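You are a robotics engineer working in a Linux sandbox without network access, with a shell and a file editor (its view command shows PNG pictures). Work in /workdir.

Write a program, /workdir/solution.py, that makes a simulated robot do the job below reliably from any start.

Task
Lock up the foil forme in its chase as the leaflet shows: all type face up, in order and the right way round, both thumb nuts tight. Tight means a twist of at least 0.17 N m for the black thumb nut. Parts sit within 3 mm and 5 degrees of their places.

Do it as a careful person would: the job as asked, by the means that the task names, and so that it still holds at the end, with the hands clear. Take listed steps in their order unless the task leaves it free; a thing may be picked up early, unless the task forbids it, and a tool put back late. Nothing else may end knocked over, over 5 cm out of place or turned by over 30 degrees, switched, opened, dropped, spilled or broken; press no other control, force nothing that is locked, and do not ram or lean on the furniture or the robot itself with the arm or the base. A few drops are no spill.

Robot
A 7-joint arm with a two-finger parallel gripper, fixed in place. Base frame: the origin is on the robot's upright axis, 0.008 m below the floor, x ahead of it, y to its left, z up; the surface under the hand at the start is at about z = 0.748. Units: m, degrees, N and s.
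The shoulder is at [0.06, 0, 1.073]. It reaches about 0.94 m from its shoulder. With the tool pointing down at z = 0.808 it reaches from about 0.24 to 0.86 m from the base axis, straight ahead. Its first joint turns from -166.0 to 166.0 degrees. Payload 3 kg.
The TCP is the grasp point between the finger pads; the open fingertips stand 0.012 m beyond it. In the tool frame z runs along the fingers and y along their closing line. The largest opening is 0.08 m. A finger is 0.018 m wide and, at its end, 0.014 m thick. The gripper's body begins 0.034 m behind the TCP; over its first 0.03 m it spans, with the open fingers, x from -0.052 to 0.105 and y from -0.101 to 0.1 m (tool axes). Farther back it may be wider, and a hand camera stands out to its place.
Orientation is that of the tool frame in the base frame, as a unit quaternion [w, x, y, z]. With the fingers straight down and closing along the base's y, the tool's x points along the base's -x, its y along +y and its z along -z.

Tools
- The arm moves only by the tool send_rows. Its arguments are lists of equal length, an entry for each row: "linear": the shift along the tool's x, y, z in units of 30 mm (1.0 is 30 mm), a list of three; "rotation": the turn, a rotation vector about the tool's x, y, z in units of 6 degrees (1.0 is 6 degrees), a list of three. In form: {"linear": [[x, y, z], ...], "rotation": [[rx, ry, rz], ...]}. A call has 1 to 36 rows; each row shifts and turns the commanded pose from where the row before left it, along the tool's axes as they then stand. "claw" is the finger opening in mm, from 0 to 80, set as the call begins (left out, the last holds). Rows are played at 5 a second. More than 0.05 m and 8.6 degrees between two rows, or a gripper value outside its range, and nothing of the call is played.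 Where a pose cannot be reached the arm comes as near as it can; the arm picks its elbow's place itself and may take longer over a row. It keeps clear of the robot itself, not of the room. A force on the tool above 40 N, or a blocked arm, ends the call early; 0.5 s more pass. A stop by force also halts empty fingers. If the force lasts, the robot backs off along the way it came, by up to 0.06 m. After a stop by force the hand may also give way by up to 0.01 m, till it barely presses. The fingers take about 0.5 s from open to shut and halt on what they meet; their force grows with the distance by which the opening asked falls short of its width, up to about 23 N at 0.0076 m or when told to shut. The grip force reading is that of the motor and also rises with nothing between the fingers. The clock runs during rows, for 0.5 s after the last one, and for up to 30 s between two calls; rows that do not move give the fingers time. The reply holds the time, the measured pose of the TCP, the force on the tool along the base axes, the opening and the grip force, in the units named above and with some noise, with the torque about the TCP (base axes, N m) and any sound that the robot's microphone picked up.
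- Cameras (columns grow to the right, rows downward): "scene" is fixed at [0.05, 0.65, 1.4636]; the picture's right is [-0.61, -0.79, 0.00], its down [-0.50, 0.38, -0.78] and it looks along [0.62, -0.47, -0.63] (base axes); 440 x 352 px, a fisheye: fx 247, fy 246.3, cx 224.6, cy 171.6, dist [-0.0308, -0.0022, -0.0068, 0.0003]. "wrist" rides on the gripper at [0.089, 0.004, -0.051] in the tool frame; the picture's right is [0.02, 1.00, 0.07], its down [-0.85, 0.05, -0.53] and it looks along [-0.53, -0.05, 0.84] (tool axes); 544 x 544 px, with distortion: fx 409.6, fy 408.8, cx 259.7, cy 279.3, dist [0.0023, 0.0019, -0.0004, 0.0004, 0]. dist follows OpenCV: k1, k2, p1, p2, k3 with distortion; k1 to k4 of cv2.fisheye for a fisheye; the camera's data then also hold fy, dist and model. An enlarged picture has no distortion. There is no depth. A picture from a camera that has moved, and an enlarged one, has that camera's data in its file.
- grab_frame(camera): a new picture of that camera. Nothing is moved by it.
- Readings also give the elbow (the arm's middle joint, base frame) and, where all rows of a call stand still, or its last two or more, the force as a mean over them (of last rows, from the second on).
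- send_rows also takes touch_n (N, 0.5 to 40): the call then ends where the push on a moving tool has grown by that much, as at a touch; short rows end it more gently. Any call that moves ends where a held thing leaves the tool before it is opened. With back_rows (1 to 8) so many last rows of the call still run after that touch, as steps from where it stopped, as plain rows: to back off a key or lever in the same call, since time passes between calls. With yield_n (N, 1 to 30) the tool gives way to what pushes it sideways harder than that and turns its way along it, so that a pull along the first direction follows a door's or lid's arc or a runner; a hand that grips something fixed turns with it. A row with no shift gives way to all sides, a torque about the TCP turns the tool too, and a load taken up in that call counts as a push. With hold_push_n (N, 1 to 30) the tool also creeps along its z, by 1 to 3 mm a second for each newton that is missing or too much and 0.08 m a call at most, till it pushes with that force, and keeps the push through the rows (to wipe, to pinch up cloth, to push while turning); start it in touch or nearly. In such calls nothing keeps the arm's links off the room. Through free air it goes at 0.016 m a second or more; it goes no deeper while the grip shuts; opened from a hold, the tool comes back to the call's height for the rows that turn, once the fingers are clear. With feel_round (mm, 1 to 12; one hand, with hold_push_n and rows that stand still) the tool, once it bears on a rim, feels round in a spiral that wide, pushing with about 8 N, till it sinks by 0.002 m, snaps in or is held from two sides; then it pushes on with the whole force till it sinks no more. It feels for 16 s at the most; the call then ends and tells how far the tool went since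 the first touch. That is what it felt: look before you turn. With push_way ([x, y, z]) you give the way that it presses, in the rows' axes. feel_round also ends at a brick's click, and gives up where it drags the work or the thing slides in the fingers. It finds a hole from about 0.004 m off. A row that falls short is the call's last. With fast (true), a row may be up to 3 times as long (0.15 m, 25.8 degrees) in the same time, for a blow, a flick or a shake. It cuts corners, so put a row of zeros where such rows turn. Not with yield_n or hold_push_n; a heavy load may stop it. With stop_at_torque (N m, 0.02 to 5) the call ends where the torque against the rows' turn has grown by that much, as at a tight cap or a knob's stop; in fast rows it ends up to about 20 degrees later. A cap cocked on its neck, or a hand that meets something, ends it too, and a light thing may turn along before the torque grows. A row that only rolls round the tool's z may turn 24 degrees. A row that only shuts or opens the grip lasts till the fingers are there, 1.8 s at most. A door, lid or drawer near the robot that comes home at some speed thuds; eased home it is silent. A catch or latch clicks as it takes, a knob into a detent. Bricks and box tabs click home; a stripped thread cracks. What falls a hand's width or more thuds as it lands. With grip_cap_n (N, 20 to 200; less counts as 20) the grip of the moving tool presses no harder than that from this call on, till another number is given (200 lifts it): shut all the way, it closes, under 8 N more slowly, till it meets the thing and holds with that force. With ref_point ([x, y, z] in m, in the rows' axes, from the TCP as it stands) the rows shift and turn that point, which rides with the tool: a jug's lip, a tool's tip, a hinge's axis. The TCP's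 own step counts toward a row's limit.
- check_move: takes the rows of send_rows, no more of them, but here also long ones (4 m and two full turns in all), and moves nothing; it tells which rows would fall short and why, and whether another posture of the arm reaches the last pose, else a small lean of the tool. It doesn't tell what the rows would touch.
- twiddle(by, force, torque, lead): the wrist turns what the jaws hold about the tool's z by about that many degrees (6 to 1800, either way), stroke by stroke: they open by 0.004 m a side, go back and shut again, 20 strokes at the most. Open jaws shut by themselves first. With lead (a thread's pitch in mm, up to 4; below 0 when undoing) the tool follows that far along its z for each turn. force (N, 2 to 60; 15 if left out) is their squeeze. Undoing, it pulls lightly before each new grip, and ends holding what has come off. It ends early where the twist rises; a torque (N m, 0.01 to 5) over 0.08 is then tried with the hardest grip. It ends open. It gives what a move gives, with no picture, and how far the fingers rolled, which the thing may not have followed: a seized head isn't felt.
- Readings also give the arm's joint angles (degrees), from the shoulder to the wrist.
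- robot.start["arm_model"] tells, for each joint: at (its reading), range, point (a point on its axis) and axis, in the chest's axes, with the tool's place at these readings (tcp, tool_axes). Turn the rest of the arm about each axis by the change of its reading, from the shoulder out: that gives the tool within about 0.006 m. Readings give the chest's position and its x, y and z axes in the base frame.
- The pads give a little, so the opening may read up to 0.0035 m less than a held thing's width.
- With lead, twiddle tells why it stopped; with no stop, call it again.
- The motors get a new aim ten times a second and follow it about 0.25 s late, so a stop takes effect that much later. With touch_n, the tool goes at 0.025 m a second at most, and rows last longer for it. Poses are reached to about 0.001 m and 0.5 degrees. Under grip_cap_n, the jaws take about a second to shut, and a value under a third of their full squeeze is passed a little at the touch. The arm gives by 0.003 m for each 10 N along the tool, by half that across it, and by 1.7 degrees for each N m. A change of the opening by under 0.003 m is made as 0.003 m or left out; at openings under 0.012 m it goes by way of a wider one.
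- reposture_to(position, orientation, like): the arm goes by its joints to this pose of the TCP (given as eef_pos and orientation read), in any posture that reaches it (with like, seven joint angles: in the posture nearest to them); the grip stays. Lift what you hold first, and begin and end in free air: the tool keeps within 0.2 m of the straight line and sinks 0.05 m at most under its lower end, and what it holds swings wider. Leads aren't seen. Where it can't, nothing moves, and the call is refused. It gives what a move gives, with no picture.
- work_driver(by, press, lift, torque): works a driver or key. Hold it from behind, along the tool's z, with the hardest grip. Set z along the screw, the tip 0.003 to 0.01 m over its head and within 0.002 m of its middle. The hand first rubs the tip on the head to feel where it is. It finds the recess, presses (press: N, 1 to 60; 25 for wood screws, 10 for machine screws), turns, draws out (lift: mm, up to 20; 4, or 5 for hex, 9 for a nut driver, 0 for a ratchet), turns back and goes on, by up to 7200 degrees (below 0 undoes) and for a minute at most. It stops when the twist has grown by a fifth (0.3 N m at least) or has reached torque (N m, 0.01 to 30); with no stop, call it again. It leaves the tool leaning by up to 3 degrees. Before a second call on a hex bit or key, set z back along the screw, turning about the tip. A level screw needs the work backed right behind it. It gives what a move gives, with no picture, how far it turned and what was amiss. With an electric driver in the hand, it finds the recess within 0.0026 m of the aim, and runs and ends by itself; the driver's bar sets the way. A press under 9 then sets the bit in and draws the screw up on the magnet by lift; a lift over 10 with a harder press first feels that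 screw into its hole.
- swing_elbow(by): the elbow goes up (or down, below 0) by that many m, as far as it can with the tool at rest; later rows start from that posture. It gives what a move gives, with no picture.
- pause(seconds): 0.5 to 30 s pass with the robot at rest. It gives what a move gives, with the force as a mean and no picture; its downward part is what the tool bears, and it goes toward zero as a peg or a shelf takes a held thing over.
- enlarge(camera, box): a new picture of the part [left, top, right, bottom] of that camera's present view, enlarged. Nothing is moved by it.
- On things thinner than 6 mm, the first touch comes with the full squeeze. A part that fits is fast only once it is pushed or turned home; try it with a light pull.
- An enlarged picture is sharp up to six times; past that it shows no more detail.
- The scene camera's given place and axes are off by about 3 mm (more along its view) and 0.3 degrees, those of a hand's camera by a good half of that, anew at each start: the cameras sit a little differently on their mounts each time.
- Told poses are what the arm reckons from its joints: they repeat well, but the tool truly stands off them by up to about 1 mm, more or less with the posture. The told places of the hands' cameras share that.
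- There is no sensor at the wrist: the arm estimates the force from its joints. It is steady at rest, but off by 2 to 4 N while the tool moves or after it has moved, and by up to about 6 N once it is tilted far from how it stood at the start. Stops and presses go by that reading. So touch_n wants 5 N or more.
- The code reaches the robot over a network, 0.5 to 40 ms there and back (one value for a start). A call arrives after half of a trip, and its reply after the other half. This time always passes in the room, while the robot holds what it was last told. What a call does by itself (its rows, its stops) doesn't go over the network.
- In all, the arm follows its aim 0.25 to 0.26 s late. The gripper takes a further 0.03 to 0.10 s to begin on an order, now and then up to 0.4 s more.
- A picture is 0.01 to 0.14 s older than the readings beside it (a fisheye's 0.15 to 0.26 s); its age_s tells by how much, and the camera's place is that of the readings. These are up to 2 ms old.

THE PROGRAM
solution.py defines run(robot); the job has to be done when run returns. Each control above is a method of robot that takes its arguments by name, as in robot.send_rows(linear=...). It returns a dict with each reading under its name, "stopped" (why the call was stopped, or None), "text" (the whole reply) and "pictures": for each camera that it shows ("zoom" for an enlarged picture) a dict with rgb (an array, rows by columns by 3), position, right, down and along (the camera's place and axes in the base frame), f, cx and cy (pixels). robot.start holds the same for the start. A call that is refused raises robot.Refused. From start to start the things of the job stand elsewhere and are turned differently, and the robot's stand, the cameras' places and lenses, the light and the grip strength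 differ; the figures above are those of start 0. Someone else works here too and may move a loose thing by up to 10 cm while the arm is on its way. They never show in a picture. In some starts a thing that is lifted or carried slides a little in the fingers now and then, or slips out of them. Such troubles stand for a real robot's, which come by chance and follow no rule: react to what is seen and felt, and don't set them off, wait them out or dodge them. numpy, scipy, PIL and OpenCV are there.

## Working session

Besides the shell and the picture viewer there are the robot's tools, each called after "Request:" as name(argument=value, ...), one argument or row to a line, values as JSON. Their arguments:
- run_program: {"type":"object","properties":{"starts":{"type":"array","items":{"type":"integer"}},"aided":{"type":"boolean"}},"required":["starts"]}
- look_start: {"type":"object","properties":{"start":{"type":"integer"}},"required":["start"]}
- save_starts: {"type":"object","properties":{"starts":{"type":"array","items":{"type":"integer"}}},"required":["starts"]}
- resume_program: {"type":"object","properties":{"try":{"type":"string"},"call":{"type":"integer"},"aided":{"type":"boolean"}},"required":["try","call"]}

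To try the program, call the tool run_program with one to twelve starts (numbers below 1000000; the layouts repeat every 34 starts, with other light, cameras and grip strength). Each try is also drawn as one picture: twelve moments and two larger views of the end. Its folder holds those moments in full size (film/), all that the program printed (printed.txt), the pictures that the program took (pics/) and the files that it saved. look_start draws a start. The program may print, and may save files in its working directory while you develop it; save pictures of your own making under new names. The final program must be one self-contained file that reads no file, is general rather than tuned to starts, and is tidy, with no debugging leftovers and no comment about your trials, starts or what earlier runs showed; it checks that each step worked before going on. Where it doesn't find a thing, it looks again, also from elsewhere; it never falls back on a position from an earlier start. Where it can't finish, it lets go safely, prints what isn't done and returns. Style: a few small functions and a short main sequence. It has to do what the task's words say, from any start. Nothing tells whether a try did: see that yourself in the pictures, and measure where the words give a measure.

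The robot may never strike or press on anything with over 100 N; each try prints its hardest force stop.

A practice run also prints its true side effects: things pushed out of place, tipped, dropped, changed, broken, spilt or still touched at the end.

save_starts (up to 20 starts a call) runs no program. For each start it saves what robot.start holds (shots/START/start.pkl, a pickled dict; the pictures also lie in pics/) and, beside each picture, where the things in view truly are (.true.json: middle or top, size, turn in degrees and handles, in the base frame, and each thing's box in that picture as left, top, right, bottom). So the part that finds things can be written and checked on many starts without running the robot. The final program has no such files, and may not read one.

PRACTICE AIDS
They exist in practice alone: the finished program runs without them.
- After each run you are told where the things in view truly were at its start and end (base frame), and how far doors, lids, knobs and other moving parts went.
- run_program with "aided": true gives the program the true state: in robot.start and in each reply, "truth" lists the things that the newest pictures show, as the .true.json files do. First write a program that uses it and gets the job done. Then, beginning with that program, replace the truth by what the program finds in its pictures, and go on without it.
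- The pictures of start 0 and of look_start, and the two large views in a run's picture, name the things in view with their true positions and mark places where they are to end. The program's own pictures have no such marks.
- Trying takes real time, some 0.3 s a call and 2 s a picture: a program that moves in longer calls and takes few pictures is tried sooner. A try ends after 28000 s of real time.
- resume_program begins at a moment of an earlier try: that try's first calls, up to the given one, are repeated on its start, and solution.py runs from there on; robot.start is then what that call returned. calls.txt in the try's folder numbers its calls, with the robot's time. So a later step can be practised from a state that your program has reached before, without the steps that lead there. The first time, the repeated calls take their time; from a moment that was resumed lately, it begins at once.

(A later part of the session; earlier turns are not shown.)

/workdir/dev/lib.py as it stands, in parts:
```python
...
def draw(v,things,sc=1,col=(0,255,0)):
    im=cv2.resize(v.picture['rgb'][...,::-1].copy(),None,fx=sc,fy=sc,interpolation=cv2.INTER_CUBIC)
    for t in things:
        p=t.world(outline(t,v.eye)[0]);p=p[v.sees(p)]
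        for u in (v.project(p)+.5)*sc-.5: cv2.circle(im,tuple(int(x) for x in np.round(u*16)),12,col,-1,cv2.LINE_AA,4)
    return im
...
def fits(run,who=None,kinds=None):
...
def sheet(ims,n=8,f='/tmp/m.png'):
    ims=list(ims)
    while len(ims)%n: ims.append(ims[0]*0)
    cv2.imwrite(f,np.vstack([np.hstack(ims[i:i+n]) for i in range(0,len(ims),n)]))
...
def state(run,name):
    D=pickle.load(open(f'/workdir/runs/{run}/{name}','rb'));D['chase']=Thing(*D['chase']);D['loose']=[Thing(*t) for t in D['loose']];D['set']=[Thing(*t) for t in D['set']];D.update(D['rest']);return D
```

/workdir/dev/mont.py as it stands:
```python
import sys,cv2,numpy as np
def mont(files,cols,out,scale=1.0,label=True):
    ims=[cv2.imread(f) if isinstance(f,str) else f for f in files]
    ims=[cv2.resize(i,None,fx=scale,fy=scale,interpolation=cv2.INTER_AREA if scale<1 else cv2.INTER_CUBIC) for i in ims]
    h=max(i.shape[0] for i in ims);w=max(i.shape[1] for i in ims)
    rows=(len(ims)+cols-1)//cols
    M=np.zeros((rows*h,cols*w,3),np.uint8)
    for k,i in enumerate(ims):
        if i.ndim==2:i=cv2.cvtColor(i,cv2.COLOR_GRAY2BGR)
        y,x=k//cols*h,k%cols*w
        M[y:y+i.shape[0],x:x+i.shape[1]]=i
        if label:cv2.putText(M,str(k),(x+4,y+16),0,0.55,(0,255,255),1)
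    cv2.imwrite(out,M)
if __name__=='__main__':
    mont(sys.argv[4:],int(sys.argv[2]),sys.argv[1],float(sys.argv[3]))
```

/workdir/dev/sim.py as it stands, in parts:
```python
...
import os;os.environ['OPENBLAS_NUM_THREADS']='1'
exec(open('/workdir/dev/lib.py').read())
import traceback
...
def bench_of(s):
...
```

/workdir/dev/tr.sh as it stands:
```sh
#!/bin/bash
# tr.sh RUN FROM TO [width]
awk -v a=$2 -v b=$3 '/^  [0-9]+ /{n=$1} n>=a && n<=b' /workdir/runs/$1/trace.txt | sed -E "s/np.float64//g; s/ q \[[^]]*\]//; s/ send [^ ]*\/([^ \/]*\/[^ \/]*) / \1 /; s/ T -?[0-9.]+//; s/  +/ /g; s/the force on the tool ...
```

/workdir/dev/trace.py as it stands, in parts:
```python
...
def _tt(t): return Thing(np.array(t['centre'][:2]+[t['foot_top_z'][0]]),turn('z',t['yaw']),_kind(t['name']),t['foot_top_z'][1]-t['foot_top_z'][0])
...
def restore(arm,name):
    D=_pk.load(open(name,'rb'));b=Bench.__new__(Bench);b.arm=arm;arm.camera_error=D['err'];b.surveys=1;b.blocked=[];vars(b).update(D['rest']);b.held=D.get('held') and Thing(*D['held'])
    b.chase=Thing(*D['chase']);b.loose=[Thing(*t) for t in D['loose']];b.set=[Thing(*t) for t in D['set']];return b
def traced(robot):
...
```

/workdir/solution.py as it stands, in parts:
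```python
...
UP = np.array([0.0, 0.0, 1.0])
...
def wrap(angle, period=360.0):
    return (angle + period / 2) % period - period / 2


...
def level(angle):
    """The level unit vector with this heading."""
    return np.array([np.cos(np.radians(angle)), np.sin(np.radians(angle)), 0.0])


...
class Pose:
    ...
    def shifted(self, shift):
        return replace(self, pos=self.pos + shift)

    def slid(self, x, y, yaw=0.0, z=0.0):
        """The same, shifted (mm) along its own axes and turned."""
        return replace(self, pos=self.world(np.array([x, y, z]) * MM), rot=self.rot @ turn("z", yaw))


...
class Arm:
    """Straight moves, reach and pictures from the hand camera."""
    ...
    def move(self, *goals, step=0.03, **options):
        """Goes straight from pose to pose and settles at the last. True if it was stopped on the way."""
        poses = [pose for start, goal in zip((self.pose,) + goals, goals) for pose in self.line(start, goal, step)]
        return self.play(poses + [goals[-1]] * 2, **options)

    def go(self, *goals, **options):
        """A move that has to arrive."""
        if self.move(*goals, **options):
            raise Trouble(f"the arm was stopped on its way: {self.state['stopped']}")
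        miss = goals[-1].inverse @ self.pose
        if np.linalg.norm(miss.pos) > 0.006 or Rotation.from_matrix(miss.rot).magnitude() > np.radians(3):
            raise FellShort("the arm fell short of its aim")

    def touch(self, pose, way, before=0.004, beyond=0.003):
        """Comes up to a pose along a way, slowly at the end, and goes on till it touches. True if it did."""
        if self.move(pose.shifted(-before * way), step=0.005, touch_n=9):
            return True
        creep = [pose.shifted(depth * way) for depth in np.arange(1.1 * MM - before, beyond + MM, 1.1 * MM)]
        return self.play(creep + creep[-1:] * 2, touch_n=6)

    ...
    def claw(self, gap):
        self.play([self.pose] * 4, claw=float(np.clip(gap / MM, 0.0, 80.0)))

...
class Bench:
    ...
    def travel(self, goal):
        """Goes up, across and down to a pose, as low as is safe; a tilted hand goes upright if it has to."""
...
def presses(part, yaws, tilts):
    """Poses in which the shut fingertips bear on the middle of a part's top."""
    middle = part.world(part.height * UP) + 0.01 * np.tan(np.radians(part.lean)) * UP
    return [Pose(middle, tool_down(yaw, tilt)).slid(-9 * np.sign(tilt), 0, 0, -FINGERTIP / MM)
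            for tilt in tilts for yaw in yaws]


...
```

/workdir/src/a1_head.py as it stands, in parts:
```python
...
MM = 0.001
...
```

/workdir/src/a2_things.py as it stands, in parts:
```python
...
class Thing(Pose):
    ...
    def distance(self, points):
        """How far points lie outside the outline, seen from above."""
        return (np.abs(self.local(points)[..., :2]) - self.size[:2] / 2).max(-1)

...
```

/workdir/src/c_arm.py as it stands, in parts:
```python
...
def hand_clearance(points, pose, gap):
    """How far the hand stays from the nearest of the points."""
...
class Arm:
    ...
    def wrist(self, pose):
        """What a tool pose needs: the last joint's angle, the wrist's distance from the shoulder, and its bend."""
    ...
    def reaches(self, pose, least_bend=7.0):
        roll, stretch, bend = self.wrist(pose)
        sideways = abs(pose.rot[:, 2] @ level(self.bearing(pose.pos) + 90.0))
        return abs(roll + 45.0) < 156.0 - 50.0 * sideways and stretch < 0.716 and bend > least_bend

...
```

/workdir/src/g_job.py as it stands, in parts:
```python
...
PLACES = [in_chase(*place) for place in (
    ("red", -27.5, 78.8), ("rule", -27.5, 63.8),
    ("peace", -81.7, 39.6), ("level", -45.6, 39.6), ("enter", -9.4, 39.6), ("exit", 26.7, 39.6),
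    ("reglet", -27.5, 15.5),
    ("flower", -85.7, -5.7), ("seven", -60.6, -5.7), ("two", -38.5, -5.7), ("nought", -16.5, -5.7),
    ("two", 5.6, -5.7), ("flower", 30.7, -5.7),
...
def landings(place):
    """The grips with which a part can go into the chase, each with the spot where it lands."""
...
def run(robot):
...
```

View /workdir/runs/031_start29/film.png

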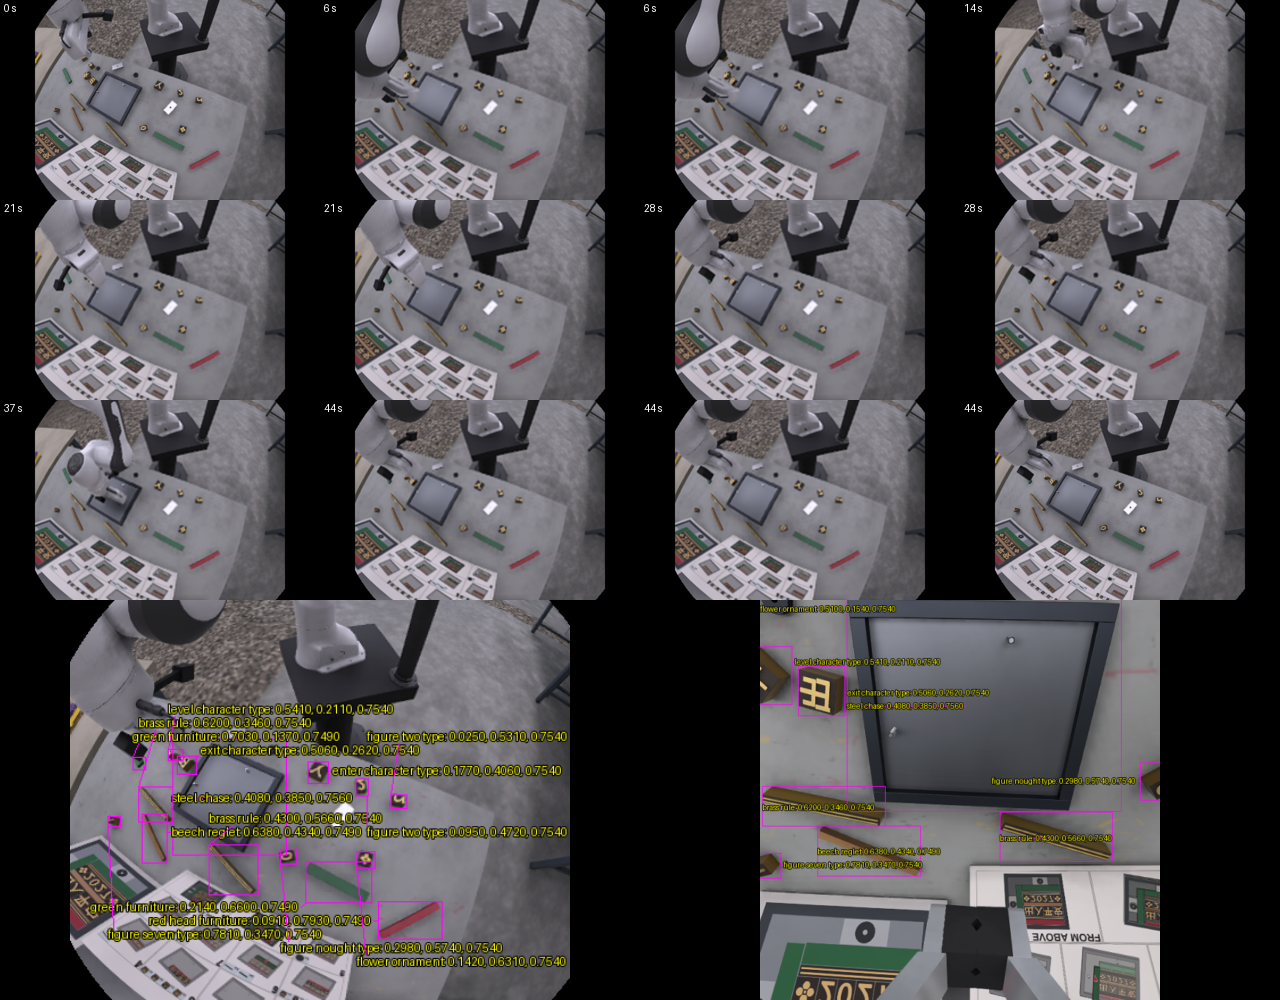

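```bash
cd /workdir && python dev/map.py 28 | grep -E "peace|exit|two|flower|seven|nut|quoin"; cp /tmp/m.png /tmp/m28.png; python dev/map.py 4 > /tmp/o4; cp /tmp/m.png /tmp/m4.png; python -c "
import cv2,numpy as np
a=cv2.imread('/tmp/m28.png')[150:800,100:800];b=cv2.imread('/tmp/m4.png')[150:800,100:800];cv2.imwrite('/tmp/m.png',np.hstack([a,b]))"; cat /tmp/o4; ls runs/031_start28/*.pkl
```

```text
two r 0.547 bearing 60 yaw-rel -68
exit r 0.610 bearing 76 yaw-rel 19
nut r 0.538 bearing 21 yaw-rel -13
peace r 0.546 bearing 70 yaw-rel 78
nut r 0.515 bearing 54 yaw-rel -79
flower r 0.646 bearing 68 yaw-rel -87
two r 0.725 bearing 20 yaw-rel -87
seven r 0.749 bearing 78 yaw-rel -1
quoin r 0.454 bearing 51 yaw-rel -78
quoin r 0.476 bearing 42 yaw-rel 27
flower r 0.501 bearing 13 yaw-rel -26
exit r 0.737 bearing 4 yaw-rel 20
green r 0.743 bearing -8 yaw-rel 39
nut r 0.560 bearing 45 yaw-rel -69
peace r 0.857 bearing 41 yaw-rel 3
flower r 0.790 bearing 54 yaw-rel -76
level r 0.831 bearing 61 yaw-rel -48
nought r 0.595 bearing 20 yaw-rel 86
two r 0.537 bearing 21 yaw-rel -25
red r 0.698 bearing 13 yaw-rel -28
seven r 0.721 bearing 56 yaw-rel -46
two r 0.534 bearing -4 yaw-rel 44
quoin r 0.729 bearing 62 yaw-rel -34
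nut r 0.491 bearing 36 yaw-rel -36
flower r 0.448 bearing 22 yaw-rel 40
quoin r 0.490 bearing 0 yaw-rel 62
reglet r 0.933 bearing 63 yaw-rel -69
rule r 0.803 bearing 30 yaw-rel 88
green r 0.924 bearing 43 yaw-rel -75
rule r 0.847 bearing 48 yaw-rel 62
enter r 0.945 bearing 51 yaw-rel -19
runs/031_start28/b0.pkl
runs/031_start28/b1.pkl
runs/031_start28/b2.pkl
runs/031_start28/fits.pkl
runs/031_start28/r111.pkl
runs/031_start28/r232.pkl
runs/031_start28/r335.pkl
runs/031_start28/r388.pkl
runs/031_start28/r435.pkl
runs/031_start28/r488.pkl
runs/031_start28/r541.pkl
runs/031_start28/r588.pkl
runs/031_start28/r641.pkl
runs/031_start28/r694.pkl
runs/031_start28/r747.pkl
runs/031_start28/r800.pkl
```

View /tmp/m.png

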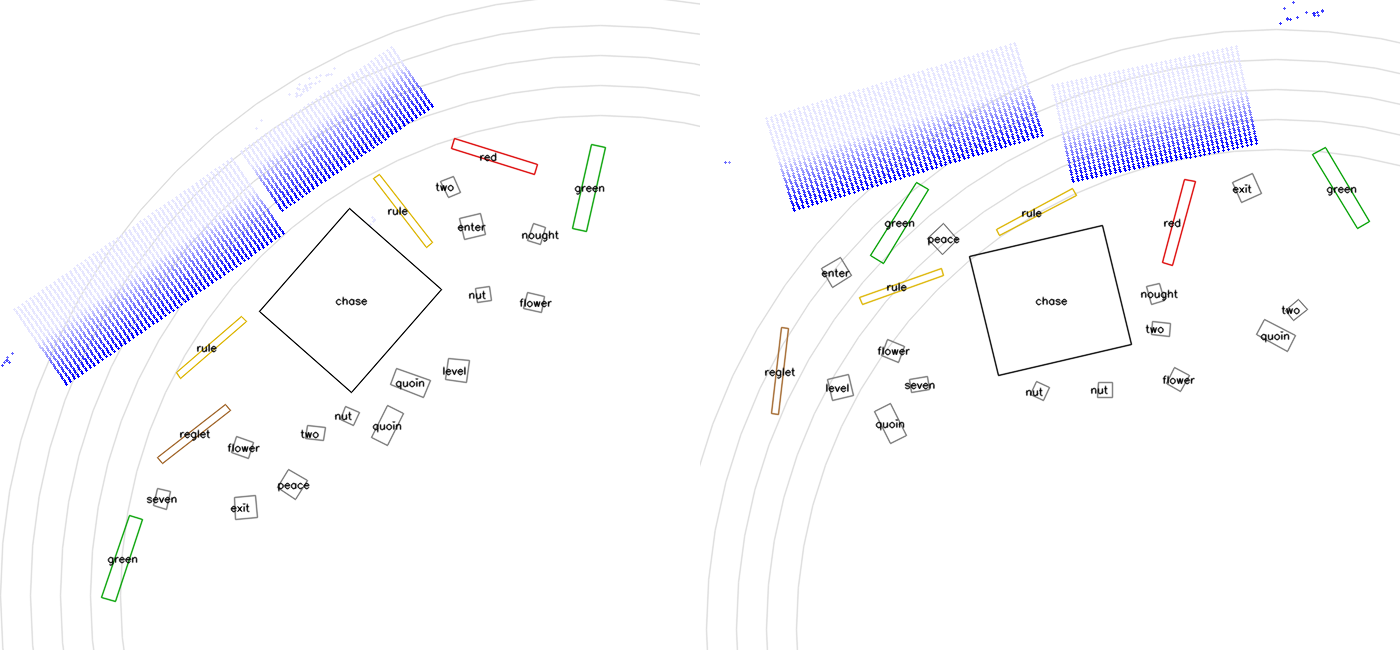

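```bash
cd /workdir && cat > /tmp/a.py <<'EOF'
exec(open('/workdir/dev/sim.py').read().split("if __name__")[0])
b=bench_of(28)
for grip,spot in landings(PLACES[2]):
    pose=b.chase@spot@grip
    print(b.arm.reaches(pose),b.arm.wrist(pose),hand_clearance(b.tall,pose,.04))
near=b.tall[b.chase.distance(b.tall)<.03];print((near-b.chase.pos)/MM)
# strays in all benches
for s in range(31):
    f=sorted(glob.glob(f'/workdir/runs/*_start{s}/b0.pkl'))
    if not f: continue
    b=bench_of(s);T=b.tall
    d=np.linalg.norm(np.diff(T,axis=0),axis=1);k=np.nonzero(np.abs(d-.008)<1e-6)[0].max()+2
    S=T[k:];r=np.linalg.norm((S-b.arm.shoulder)[:,:2],axis=1)
    S=S[r<.95]
    if len(S):
        lab=csgraph.connected_components(distance.cdist(S,S)<.03)[1]
        print(s,[(int((lab==l).sum()),'r%.2f h%.2f d%.2f'%(np.linalg.norm((S[lab==l].mean(0)-b.arm.shoulder)[:2]),S[lab==l,2].mean()-b.table,KDTree(T[:k]).query(S[lab==l].mean(0))[0]),int(b.area.find_simplex(S[lab==l,:2].mean(0))>=0)) for l in set(lab)])
EOF
python /tmp/a.py
```

```text
True (np.float64(-105.83634985477623), np.float64(0.5661082714995563), np.float64(45.812706418397426)) -0.005932686507527818
True (np.float64(74.16365014522381), np.float64(0.5661082714995563), np.float64(45.812706418397426)) -0.005932686507527818
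[[139.06 -36.01 226.07]
 [133.48 -40.39 214.44]
 [134.73 -39.57 214.17]
 [131.15 -38.23 212.65]
 [126.81 -33.24 212.23]]
0 [(3, 'r0.90 h0.13 d0.02', 0), (1, 'r0.86 h0.11 d0.02', 0)]
1 [(1, 'r0.94 h0.14 d0.02', 0), (1, 'r0.81 h0.11 d0.02', 0), (1, 'r0.88 h0.11 d0.02', 0), (1, 'r0.84 h0.08 d0.02', 0), (1, 'r0.91 h0.14 d0.02', 0), (1, 'r0.83 h0.12 d0.02', 0), (1, 'r0.86 h0.11 d0.02', 0), (1, 'r0.93 h0.17 d0.02', 0), (1, 'r0.83 h0.07 d0.02', 0)]
2 [(1, 'r0.83 h0.11 d0.02', 0)]
3 [(1, 'r0.86 h0.10 d0.02', 0), (2, 'r0.90 h0.07 d0.02', 0), (1, 'r0.88 h0.15 d0.02', 0), (1, 'r0.93 h0.24 d0.02', 0), (1, 'r0.84 h0.11 d0.02', 0), (1, 'r0.83 h0.08 d0.02', 0), (1, 'r0.83 h0.04 d0.02', 0), (1, 'r0.80 h0.07 d0.02', 0), (1, 'r0.79 h0.08 d0.02', 0)]
4 [(1, 'r0.84 h0.10 d0.02', 0)]
5 [(1, 'r0.89 h0.15 d0.02', 0), (2, 'r0.82 h0.11 d0.02', 0), (1, 'r0.86 h0.09 d0.02', 0), (1, 'r0.84 h0.10 d0.02', 0), (12, 'r0.94 h0.25 d0.04', 0), (1, 'r0.94 h0.17 d0.02', 0), (1, 'r0.86 h0.05 d0.02', 0), (2, 'r0.90 h0.04 d0.02', 0)]
6 [(1, 'r0.88 h0.04 d0.02', 0), (1, 'r0.89 h0.09 d0.02', 0), (1, 'r0.94 h0.10 d0.02', 0), (5, 'r0.75 h0.22 d0.20', 1), (1, 'r0.95 h0.08 d0.02', 0), (2, 'r0.91 h0.10 d0.02', 0)]
7 [(1, 'r0.86 h0.15 d0.02', 0), (1, 'r0.78 h0.08 d0.02', 0), (15, 'r0.95 h0.04 d0.12', 0), (2, 'r0.80 h0.11 d0.02', 0)]
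8 [(2, 'r0.94 h0.11 d0.02', 0), (2, 'r0.93 h0.10 d0.02', 0), (1, 'r0.89 h0.11 d0.02', 0), (1, 'r0.92 h0.07 d0.02', 0), (3, 'r0.93 h0.10 d0.02', 0), (1, 'r0.84 h0.05 d0.02', 0)]
9 [(1, 'r0.88 h0.04 d0.02', 0), (1, 'r0.83 h0.12 d0.02', 0), (1, 'r0.83 h0.11 d0.02', 0), (1, 'r0.80 h0.06 d0.02', 0)]
10 [(2, 'r0.88 h0.08 d0.02', 0), (1, 'r0.89 h0.16 d0.02', 0), (1, 'r0.82 h0.10 d0.02', 0), (1, 'r0.81 h0.10 d0.02', 0), (1, 'r0.88 h0.14 d0.02', 0), (1, 'r0.91 h0.26 d0.02', 0), (1, 'r0.86 h0.16 d0.02', 0)]
11 [(1, 'r0.91 h0.06 d0.02', 0), (1, 'r0.95 h0.06 d0.02', 0), (2, 'r0.95 h0.10 d0.02', 0)]
12 [(1, 'r0.89 h0.08 d0.02', 0), (8, 'r0.90 h0.26 d0.11', 0), (2, 'r0.91 h0.06 d0.02', 0), (1, 'r0.94 h0.15 d0.02', 0)]
13 [(3, 'r0.91 h0.12 d0.02', 0), (1, 'r0.88 h0.08 d0.02', 0), (1, 'r0.93 h0.12 d0.02', 0), (1, 'r0.89 h0.09 d0.02', 0), (1, 'r0.87 h0.13 d0.02', 0)]
14 [(2, 'r0.86 h0.07 d0.02', 0), (1, 'r0.86 h0.08 d0.02', 0), (2, 'r0.89 h0.08 d0.02', 0), (1, 'r0.86 h0.10 d0.02', 0), (1, 'r0.89 h0.10 d0.02', 0), (1, 'r0.84 h0.06 d0.02', 0), (4, 'r0.91 h0.05 d0.02', 0)]
15 [(1, 'r0.88 h0.15 d0.02', 0), (1, 'r0.83 h0.17 d0.02', 0), (1, 'r0.84 h0.10 d0.02', 0)]
16 [(2, 'r0.92 h0.07 d0.02', 0)]
17 [(1, 'r0.87 h0.14 d0.02', 0), (1, 'r0.87 h0.06 d0.02', 0), (2, 'r0.93 h0.14 d0.02', 0)]
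18 [(3, 'r0.90 h0.11 d0.02', 0), (4, 'r0.93 h0.09 d0.02', 0), (1, 'r0.95 h0.20 d0.02', 0)]
19 [(1, 'r0.94 h0.12 d0.02', 0), (1, 'r0.94 h0.09 d0.02', 0), (1, 'r0.94 h0.12 d0.02', 0)]
20 [(1, 'r0.91 h0.10 d0.02', 0), (1, 'r0.93 h0.15 d0.02', 0)]
21 [(1, 'r0.86 h0.12 d0.02', 0), (1, 'r0.92 h0.14 d0.02', 0), (2, 'r0.95 h0.24 d0.05', 0)]
22 [(1, 'r0.91 h0.05 d0.02', 0), (2, 'r0.92 h0.13 d0.02', 0), (1, 'r0.89 h0.14 d0.03', 0), (1, 'r0.86 h0.13 d0.02', 0), (1, 'r0.87 h0.20 d0.02', 0), (1, 'r0.91 h0.18 d0.02', 0)]
23 [(1, 'r0.93 h0.12 d0.03', 0), (2, 'r0.89 h0.11 d0.02', 0)]
24 [(37, 'r0.91 h0.25 d0.02', 0), (7, 'r0.93 h0.03 d0.13', 0), (1, 'r0.84 h0.08 d0.02', 0)]
25 [(22, 'r0.94 h0.25 d0.04', 0), (1, 'r0.91 h0.07 d0.02', 0), (2, 'r0.87 h0.10 d0.02', 0)]
26 [(2, 'r0.92 h0.13 d0.02', 0)]
27 [(9, 'r0.91 h0.26 d0.02', 0), (2, 'r0.86 h0.14 d0.02', 0), (1, 'r0.88 h0.18 d0.02', 0), (1, 'r0.88 h0.17 d0.02', 0), (8, 'r0.90 h0.26 d0.02', 0), (1, 'r0.84 h0.11 d0.02', 0), (6, 'r0.95 h0.04 d0.13', 0), (2, 'r0.82 h0.04 d0.02', 0)]
28 [(5, 'r0.73 h0.22 d0.19', 1), (1, 'r0.93 h0.15 d0.02', 0)]
30 [(1, 'r0.91 h0.17 d0.02', 0)]
```

```bash
cd /workdir && dev/tr.sh 031_start26 314 326 170; dev/tr.sh 031_start26 376 384 170; dev/tr.sh 031_start30 104 111 170; dev/tr.sh 031_start30 163 172 170;  dev/tr.sh 031_start23 101 109 170; cat > /tmp/a.py <<'EOF'
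exec(open('/workdir/dev/lib.py').read())
for run,ns,k in(('031_start26',(325,383,441,509),'reglet'),('031_start30',(111,172),'red'),('031_start23',(109,),'red')):
    for n in ns:
        D=state(run,f'r{n}.pkl');t=[t for t in D['loose'] if t.kind==k][0];print(run,n,t.pos/MM,t.yaw)
ims=[]
for run,k in(('031_start26','reglet'),('031_start30','red'),('031_start23','red')):
    last=None
    for v,g,t,o in fits(run,'see',k):
        n=v.picture['n']
        if n!=last and n<400: 
            im=cv2.resize(draw(v,[g]),(300,300));cv2.putText(im,f'{run[-2:]} {n}',(2,14),0,.5,(0,0,255),1);ims.append(im)
        last=n
sheet(ims,5)
EOF
python /tmp/a.py
```

```text
 314 enlarge seat/look_at_set/see/look {'box': [183, 107, 338, 262]}
fit exit 1.00 moved [-0.18 -0.04 0. ] -0.0 vs true None
SET 5 exit [-0.68 0.61 -0. ] -0.0
===== 6 reglet 314 503.8
PLAN drag reglet
 315 travel/go 36 [298.3 777.8 856.5] F [-0.3 -1.4 -0.3] w 0.0 g 17 
 316 travel/go 3 [298.4 777.5 856.7] F [-0.5 -0.9 0.3] w 0.0 g 16 
 317 enlarge fetch/<genexpr>/make_room/shift_part/see/look {'box': [51, 83, 399, 431]}
fit reglet 0.91 moved [0.17 0.08 0. ] 0.1 vs true None
 318 travel/go 8 [337.4 810.2 810.3] F [-1.5 -1.3 -1.1] w 0.0 g 17 
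 319 drag/claw 4 {'claw': 0.0} [337.3 810.2 810.4] F [-1.5 -1.3 -1.3] w 0.0 g 17 
 320 drag/touch 10 {'touch_n': 9} [336. 811.4 774.8] F [-2.2 0.4 -1.2] w 0.0 g 16 
 321 drag/touch 12 {'touch_n': 6} [337.4 811.1 770.5] F [-1.3 0.1 0.1] w 0.0 g 16 STOP row 9: the force on the tool changed by as much as was aske
 322 shift_part/drag 15 [324.9 773. 767.2] F [-0.5 0.3 -1.1] w 0.0 g 16 
 323 drag/go 7 [324.5 772.7 807. ] F [-2.1 -0.6 -0.3] w 0.0 g 16 
 324 travel/go 8 [286.4 739.6 857.1] F [-0.8 0.7 -0.3] w 0.0 g 17 
 325 enlarge fetch/<genexpr>/make_room/shift_part/see/look {'box': [50, 84, 398, 432]}
fit reglet 0.07 moved [0.8 0.27 0. ] -0.3 vs true None
fit reglet 0.07 moved [0.18 0.16 0. ] -0.5 vs true None
fit reglet 0.08 moved [-1.25 0.27 0. ] -0.4 vs true None
fit reglet 0.07 moved [-0.01 0.57 0. ] 0.2 vs true None
fit reglet 0.06 moved [0.24 0.71 0. ] 0.2 vs true None
fit reglet 0.06 moved [-0.21 0.34 0. ] -0.2 vs true None
fit reglet 0.06 moved [-0.05 -0.16 0. ] 0.0 vs true None
fit reglet 0.06 moved [ 0.21 -0.1 0. ] 0.1 vs true None
fit reglet 0.06 moved [-0.83 0.15 0. ] -0.1 vs true None
fit reglet 0.07 moved [0.3 0.28 0. ] -0.7 vs true None
fit reglet 0.06 moved [0.53 0.24 0. ] -0.7 vs true None
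fit reglet 0.07 moved [-0.9 0.18 0. ] -0.3 vs true None
fit reglet 0.07 moved [-0.08 -0.21 0. ] -0.1 vs true None
fit reglet 0.07 moved [-0.1 0.2 0. ] -0.7 vs true None
fit reglet 0.07 moved [-0.49 -0.14 0. ] 0.4 vs true None
TROUBLE 325 <genexpr>/make_room/shift_part/see the reglet is not where it was thought to be
 376 travel/go 8 [340.2 809.1 811. ] F [ 0.3 -0.1 -1. ] w 79.9 g 0 
 377 drag/claw 4 {'claw': 0.0} [340.2 809.1 811. ] F [ 0.2 -0.2 -0.9] w 0.0 g 14 
 378 drag/touch 10 {'touch_n': 9} [340.1 809.3 774.6] F [-0.6 -0.7 -1.6] w 0.0 g 14 
 379 drag/touch 12 {'touch_n': 6} [340.7 809.4 770.5] F [-0.8 -0.4 -0.3] w 0.0 g 14 STOP row 9: the force on the tool changed by as much as was aske
 380 shift_part/drag 15 [327.8 771.3 767.8] F [-0.9 0.8 -0.8] w 0.0 g 15 
 381 drag/go 7 [327.8 770.8 807.3] F [-1.4 -1. -1. ] w 0.0 g 15 
 382 travel/go 8 [289.7 738.6 857.2] F [-2.1 0.1 -1.3] w 0.0 g 14 
 383 enlarge fetch/<genexpr>/make_room/shift_part/see/look {'box': [52, 85, 399, 432]}
fit reglet 0.06 moved [ 0.1 -0.54 0. ] 0.0 vs true None
fit reglet 0.06 moved [ 0.08 -0.64 0. ] 0.2 vs true None
fit reglet 0.06 moved [-0.48 -0.68 0. ] 0.3 vs true None
fit reglet 0.06 moved [-0.16 0.09 0. ] -0.1 vs true None
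fit reglet 0.07 moved [0.17 0.1 0. ] -0.2 vs true None
fit reglet 0.07 moved [-0.86 -0.02 0. ] -0.3 vs true None
fit reglet 0.06 moved [0.04 0.41 0. ] -0.3 vs true None
fit reglet 0.07 moved [-0.11 0.41 0. ] 0.1 vs true None
fit reglet 0.07 moved [0.23 0.48 0. ] -0.1 vs true None
fit reglet 0.07 moved [-0.16 -0.31 0. ] 0.4 vs true None
fit reglet 0.07 moved [-0.37 -0.39 0. ] 0.5 vs true None
fit reglet 0.07 moved [-0.13 -0.38 0. ] 0.3 vs true None
fit reglet 0.07 moved [-0.22 0.33 0. ] 0.4 vs true None
fit reglet 0.07 moved [0.64 0.11 0. ] 0.2 vs true None
fit reglet 0.06 moved [0.15 0.04 0. ] 0.5 vs true None
TROUBLE 383 <genexpr>/make_room/shift_part/see the reglet is not where it was thought to be
 104 grab_frame __init__/survey/look_round/look 
SURVEY 104 20 [] []
===== 0 red 104 136.8
PLAN drag red
 105 travel/go 36 [276.6 772.2 857.2] F [-0.9 1.2 0.4] w 79.8 g 0 
 106 travel/go 3 [277. 772.1 857.6] F [-0.5 1.3 0.2] w 79.8 g 0 
 107 enlarge fetch/<genexpr>/make_room/shift_part/see/look {'box': [80, 1, 544, 465]}
fit red 0.87 moved [-0.36 -0.14 0. ] 0.0 vs true None
 108 travel/go 7 [280.3 794.7 802.3] F [-0.5 1.1 -0.6] w 79.8 g 0 
 109 drag/claw 4 {'claw': 0.0} [280.3 794.7 802.3] F [-0.5 1.3 -0.6] w 0.0 g 30 
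 110 drag/touch 10 {'touch_n': 9} [280.4 794.8 767.1] F [-0.9 0.6 0.8] w 0.0 g 30 
 111 drag/touch 12 {'touch_n': 6} [280.4 795.8 754.8] F [-2.4 1.3 -0.9] w 0.0 g 30 
TROUBLE 111 <genexpr>/make_room/shift_part/drag the part to be drawn along is not there
 163 travel/go 28 [200. 807.6 849. ] F [-0.9 1.2 -1.5] w 79.9 g 0 
 164 enlarge fetch/<genexpr>/make_room/shift_part/see/look {'box': [84, 83, 487, 486]}
fit red 0.98 moved [0.53 0.05 0. ] -0.2 vs true None
 165 travel/go 8 [231. 845.8 803.7] F [-0.1 1.9 -0.7] w 79.9 g 0 
 166 drag/claw 4 {'claw': 0.0} [231. 845.8 803.7] F [-0.3 1.9 -0.7] w 0.0 g 29 
 167 drag/touch 10 {'touch_n': 9} [231.6 845.4 767.2] F [-0.1 2.7 -0.9] w 0.0 g 29 
 168 drag/touch 12 {'touch_n': 6} [232.3 846.5 763.4] F [-0.6 1.6 -1.3] w 0.0 g 29 STOP row 8: the force on the tool changed by as much as was aske
 169 shift_part/drag 25 [214.9 768.9 763.2] F [-0.3 4.3 2.8] w 0.0 g 30 
 170 drag/go 7 [215.5 767.5 800.6] F [-2. 1.8 -1.4] w 0.0 g 29 
 171 travel/go 8 [183. 729.8 850. ] F [-0.2 1.7 -1. ] w 0.0 g 30 
 172 enlarge fetch/<genexpr>/make_room/shift_part/see/look {'box': [90, 84, 490, 484]}
fit red 0.23 moved [ 2.42 0.97 -0. ] -0.8 vs true None
fit red 0.23 moved [-1.12 0.59 -0. ] -1.0 vs true None
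fit red 0.21 moved [ 1.25 0.94 -0. ] -0.6 vs true None
fit red 0.21 moved [ 2.7 0.44 -0. ] -1.7 vs true None
fit red 0.21 moved [-0.76 0.49 -0. ] -1.7 vs true None
fit red 0.23 moved [-0.3 0.1 -0. ] -1.1 vs true None
fit red 0.24 moved [ 1.8 -0.02 0. ] -1.0 vs true None
fit red 0.23 moved [-1.62 -0. -0. ] -1.2 vs true None
fit red 0.19 moved [ 1.08 -0.04 0. ] -0.6 vs true None
fit red 0.19 moved [ 3.15 -0.66 0. ] -1.2 vs true None
fit red 0.19 moved [-0.23 -0.71 0. ] -1.4 vs true None
fit red 0.19 moved [-0.31 -0.63 0. ] -1.3 vs true None
fit red 0.22 moved [ 1.54 -0.07 0. ] -1.4 vs true None
fit red 0.22 moved [-1.91 0.11 -0. ] -1.2 vs true None
fit red 0.19 moved [-0.51 0.03 -0. ] -1.8 vs true None
TROUBLE 172 <genexpr>/make_room/shift_part/see the red is not where it was thought to be
 101 enlarge fetch/<genexpr>/make_room/shift_part/see/look {'box': [126, 50, 446, 370]}
fit red 1.00 moved [ 0.36 -0.66 0. ] -0.0 vs true None
 102 travel/go 8 [348.7 794. 810.3] F [-2.5 0.8 1.4] w 80.0 g 0 
 103 drag/claw 4 {'claw': 0.0} [348.6 794. 810.4] F [-2.4 0.7 1.4] w 0.0 g 21 
 104 drag/touch 10 {'touch_n': 9} [349.5 793.5 773.9] F [-2.5 2.3 1.4] w 0.0 g 22 
 105 drag/touch 12 {'touch_n': 6} [349.1 793.7 769.3] F [-2.1 2.9 0.8] w 0.0 g 21 STOP row 9: the force on the tool changed by as much as was aske
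 106 shift_part/drag 20 [328.6 737.3 769.3] F [-1.4 3.4 7.2] w 0.0 g 21 
 107 drag/go 7 [329.3 737.2 806.3] F [-2.1 1.9 -0.1] w 0.0 g 21 
 108 travel/go 8 [282.5 714.8 856.9] F [-2.1 2.5 1.3] w 0.0 g 21 
 109 enlarge fetch/<genexpr>/make_room/shift_part/see/look {'box': [129, 40, 450, 361]}
fit red 0.27 moved [0.94 0.07 0. ] 2.2 vs true None
fit red 0.25 moved [-2.44 0.04 0. ] 1.7 vs true None
fit red 0.13 moved [-0.55 0.14 0. ] 1.1 vs true None
fit red 0.20 moved [0.63 0.34 0. ] 0.4 vs true None
fit red 0.20 moved [-2.89 0.12 0. ] 0.2 vs true None
fit red 0.15 moved [-0.28 0.58 0. ] 0.9 vs true None
fit red 0.21 moved [ 1.36 -0.12 0. ] 0.3 vs true None
fit red 0.23 moved [-2.15 -0.63 0. ] 0.6 vs true None
fit red 0.16 moved [ 0.62 -0.23 0. ] 0.5 vs true None
fit red 0.17 moved [ 0.49 -0.57 0. ] -0.2 vs true None
fit red 0.18 moved [-3. -0.22 0. ] -0.5 vs true None
fit red 0.14 moved [ 0.06 -0.42 0. ] 0.1 vs true None
fit red 0.23 moved [1.53 0.63 0. ] -0.1 vs true None
fit red 0.23 moved [-1.97 0.62 0. ] -0.1 vs true None
fit red 0.18 moved [0.49 0.33 0. ] -0.1 vs true None
TROUBLE 109 <genexpr>/make_room/shift_part/see the red is not where it was thought to be
031_start26 325 [335.6  809.47 743.57] 128.54082316351915
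031_start26 383 [338.53 808.02 743.57] 128.6066356303411
031_start26 441 [339.19 805.52 743.57] 128.59113313109782
031_start26 509 [338.45 803.11 743.57] 128.63917635122473
031_start30 111 [278.34 789.59 736.63] 170.1550666789328
031_start30 172 [230.71 844.21 736.63] 170.8659364726668
031_start23 109 [347.42 791.72 743.13] 162.68021907271344
```

View /tmp/m.png

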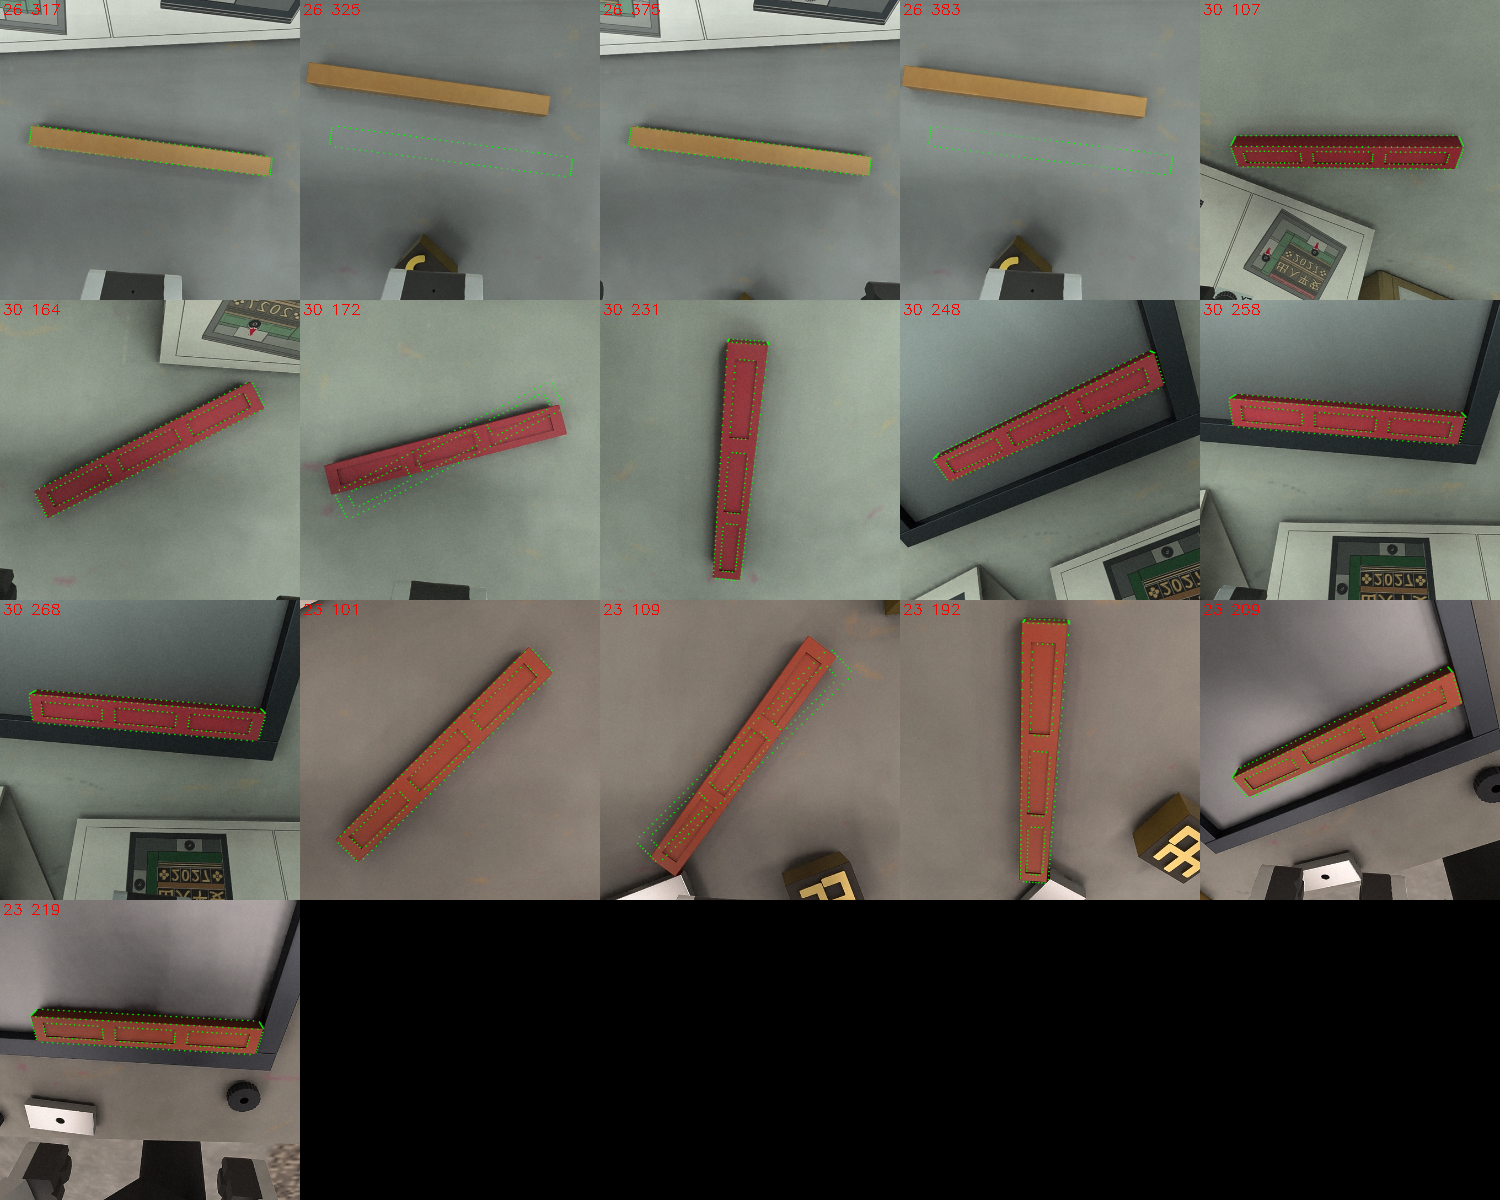

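```bash
cd /workdir && cat > dev/x3.py <<'EOF'

def run(robot):
    robot=traced(robot);arm=Arm(robot);b=restore(arm,'/workdir/runs/031_start26/b6.pkl')
    def tr():
        robot.grab_frame(camera='wrist');t=[t for t in robot.truth if 'reglet' in t['name']][0];return _tt(t),t
    part=[p for p in b.loose if p.kind=='reglet'][0]
    for off,tilt in ((0,-30),(3.5,-30),(13,-30),(0,-42),(3.5,-42),(16,-42)):
        n=level(38.5)
        pose=presses(part,[38.5+180],[tilt])[0]
        b.travel(pose.slid(0,0,0,-100));part=replace(tr()[0],score=1.);part.pos[2]=b.table
        pose=presses(part,[38.5+180],[tilt])[0].shifted(off*MM*n)
        b.travel(pose.shifted(.04*UP));arm.claw(0.)
        hit=arm.touch(pose,-UP,beyond=.005);z=(arm.pose.pos[2]-pose.pos[2])/MM
        p=arm.pose.shifted(-.003*UP);arm.move(p,step=.004);o=[f'off {off} tilt {tilt} hit {hit} z {z:.1f} F {np.round(arm.state["force"],1)}']
        for d in (.005,.01,.02):
            arm.move(p.shifted(-d*n),step=.004);t,raw=tr();o.append(f'| {(t.pos-part.pos)@n/MM:.1f} tilt {raw.get("tilt")} top {raw["foot_top_z"][1]} F {np.round(arm.state["force"],0)}')
        arm.go(arm.pose.shifted(.04*UP),step=.012);t,raw=tr();o.append(f'end {(t.pos-part.pos)@n/MM:.1f} yaw {wrap(t.yaw-part.yaw,180):.0f}');part=replace(t,score=1.);print(*o)
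EOF
cat src/*.py dev/trace.py dev/x3.py > solution.py
```

```text
(no output)
```

Request:
resume_program(
  try="031_start26",
  call=314,
  aided=true,
)

```text
start 26: the program ran to its end; ended at 619 s after 93 calls; force stops 0; side effects: none; picture: runs/032_start26/film.png
truly, at the start (base frame, m): steel chase middle [0.435, 0.51, 0.756], turned -50.0 degrees; red head furniture middle [0.634, 0.571, 0.749], turned 7.0 degrees; beech reglet middle [0.336, 0.81, 0.749], turned 129.0 degrees; green furniture middle [0.047, 0.807, 0.749], turned 128.0 degrees; green furniture middle [0.738, 0.414, 0.749], turned -131.0 degrees; brass rule middle [0.488, 0.66, 0.755], turned -47.0 degrees; brass rule middle [0.765, 0.109, 0.755], turned -150.0 degrees; peace character type middle [0.257, 0.657, 0.755], turned 9.0 degrees; level character type middle [0.279, 0.587, 0.755], turned 67.0 degrees; enter character type middle [0.249, 0.464, 0.755], turned -105.0 degrees; exit character type middle [0.647, 0.446, 0.755], turned 125.0 degrees; flower ornament middle [0.627, 0.237, 0.755], turned 128.0 degrees; figure seven type middle [0.592, 0.384, 0.755], turned -177.0 degrees; figure nought type middle [0.467, 0.313, 0.755], turned -15.0 degrees; figure two type middle [0.521, 0.307, 0.755], turned 157.0 degrees; wedge quoin middle [0.158, 0.7, 0.749], turned 33.0 degrees
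truly, at the end (base frame, m): steel chase middle [0.435, 0.51, 0.756], turned -50.0 degrees; red head furniture middle [0.477, 0.582, 0.757], turned 130.0 degrees; beech reglet middle [0.329, 0.804, 0.749], turned 128.0 degrees; green furniture middle [0.047, 0.807, 0.749], turned 128.0 degrees; green furniture middle [0.738, 0.414, 0.749], turned -131.0 degrees; brass rule middle [0.488, 0.66, 0.755], turned -47.0 degrees; brass rule middle [0.466, 0.573, 0.763], turned 130.0 degrees; peace character type middle [0.413, 0.599, 0.763], turned -50.0 degrees; level character type middle [0.436, 0.571, 0.763], turned -50.0 degrees; enter character type middle [0.459, 0.543, 0.763], turned -50.0 degrees; exit character type middle [0.482, 0.516, 0.763], turned -50.0 degrees; flower ornament middle [0.627, 0.237, 0.755], turned 128.0 degrees; figure seven type middle [0.592, 0.384, 0.755], turned -177.0 degrees; figure nought type middle [0.467, 0.313, 0.755], turned -15.0 degrees; figure two type middle [0.521, 0.307, 0.755], turned 157.0 degrees; wedge quoin middle [0.158, 0.7, 0.749], turned 33.0 degrees
off 0 tilt -30 hit True z 0.0 F [-2.2 -3.1  6.9] | -0.8 tilt 0 top 0.755 F [2. 1. 8.] | -4.2 tilt 28 top 0.76 F [-2. -5. 12.] | -2.8 tilt 30 top 0.76 F [-2. -2.  5.] end 1.4 yaw 0
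off 3.5 tilt -30 hit True z 0.0 F [-1.1 -3.3  5.6] | 0.0 tilt 0 top 0.755 F [2. 2. 7.] | -1.4 tilt 13 top 0.758 F [ 1. -0. 11.] | 5.0 tilt 0 top 0.755 F [-2. -1.  0.] end 5.0 yaw 0
off 13 tilt -30 hit False z 10.8 F [-0.7 -0.3 -1.8] | 0.0 tilt 0 top 0.755 F [-0. -1. -2.] | 0.0 tilt 0 top 0.755 F [-2. -1. -2.] | 0.0 tilt 0 top 0.755 F [-2. -0. -2.] end 0.0 yaw 0
off 0 tilt -42 hit True z -0.3 F [-1.3 -2.4  6.9] | -0.8 tilt 3 top 0.756 F [1. 2. 9.] | -5.0 tilt 36 top 0.76 F [-3. -6. 14.] | -3.6 tilt 42 top 0.76 F [-1. -2.  5.] end 2.2 yaw 0
off 3.5 tilt -42 hit True z -0.2 F [-0.1 -3.9  4.6] | -0.8 tilt 0 top 0.755 F [1. 0. 6.] | -2.8 tilt 0 top 0.755 F [2. 1. 9.] | -7.8 tilt 42 top 0.76 F [-3. -5.  6.] end -1.4 yaw 0
off 16 tilt -42 hit False z -4.7 F [-1.4 -0.9 -0.9] | -1.4 tilt 0 top 0.755 F [-1. -1. -2.] | -5.0 tilt 0 top 0.755 F [-1. -0. -1.] | -16.4 tilt 0 top 0.755 F [ 0. -1. -1.] end -16.4 yaw -1
```

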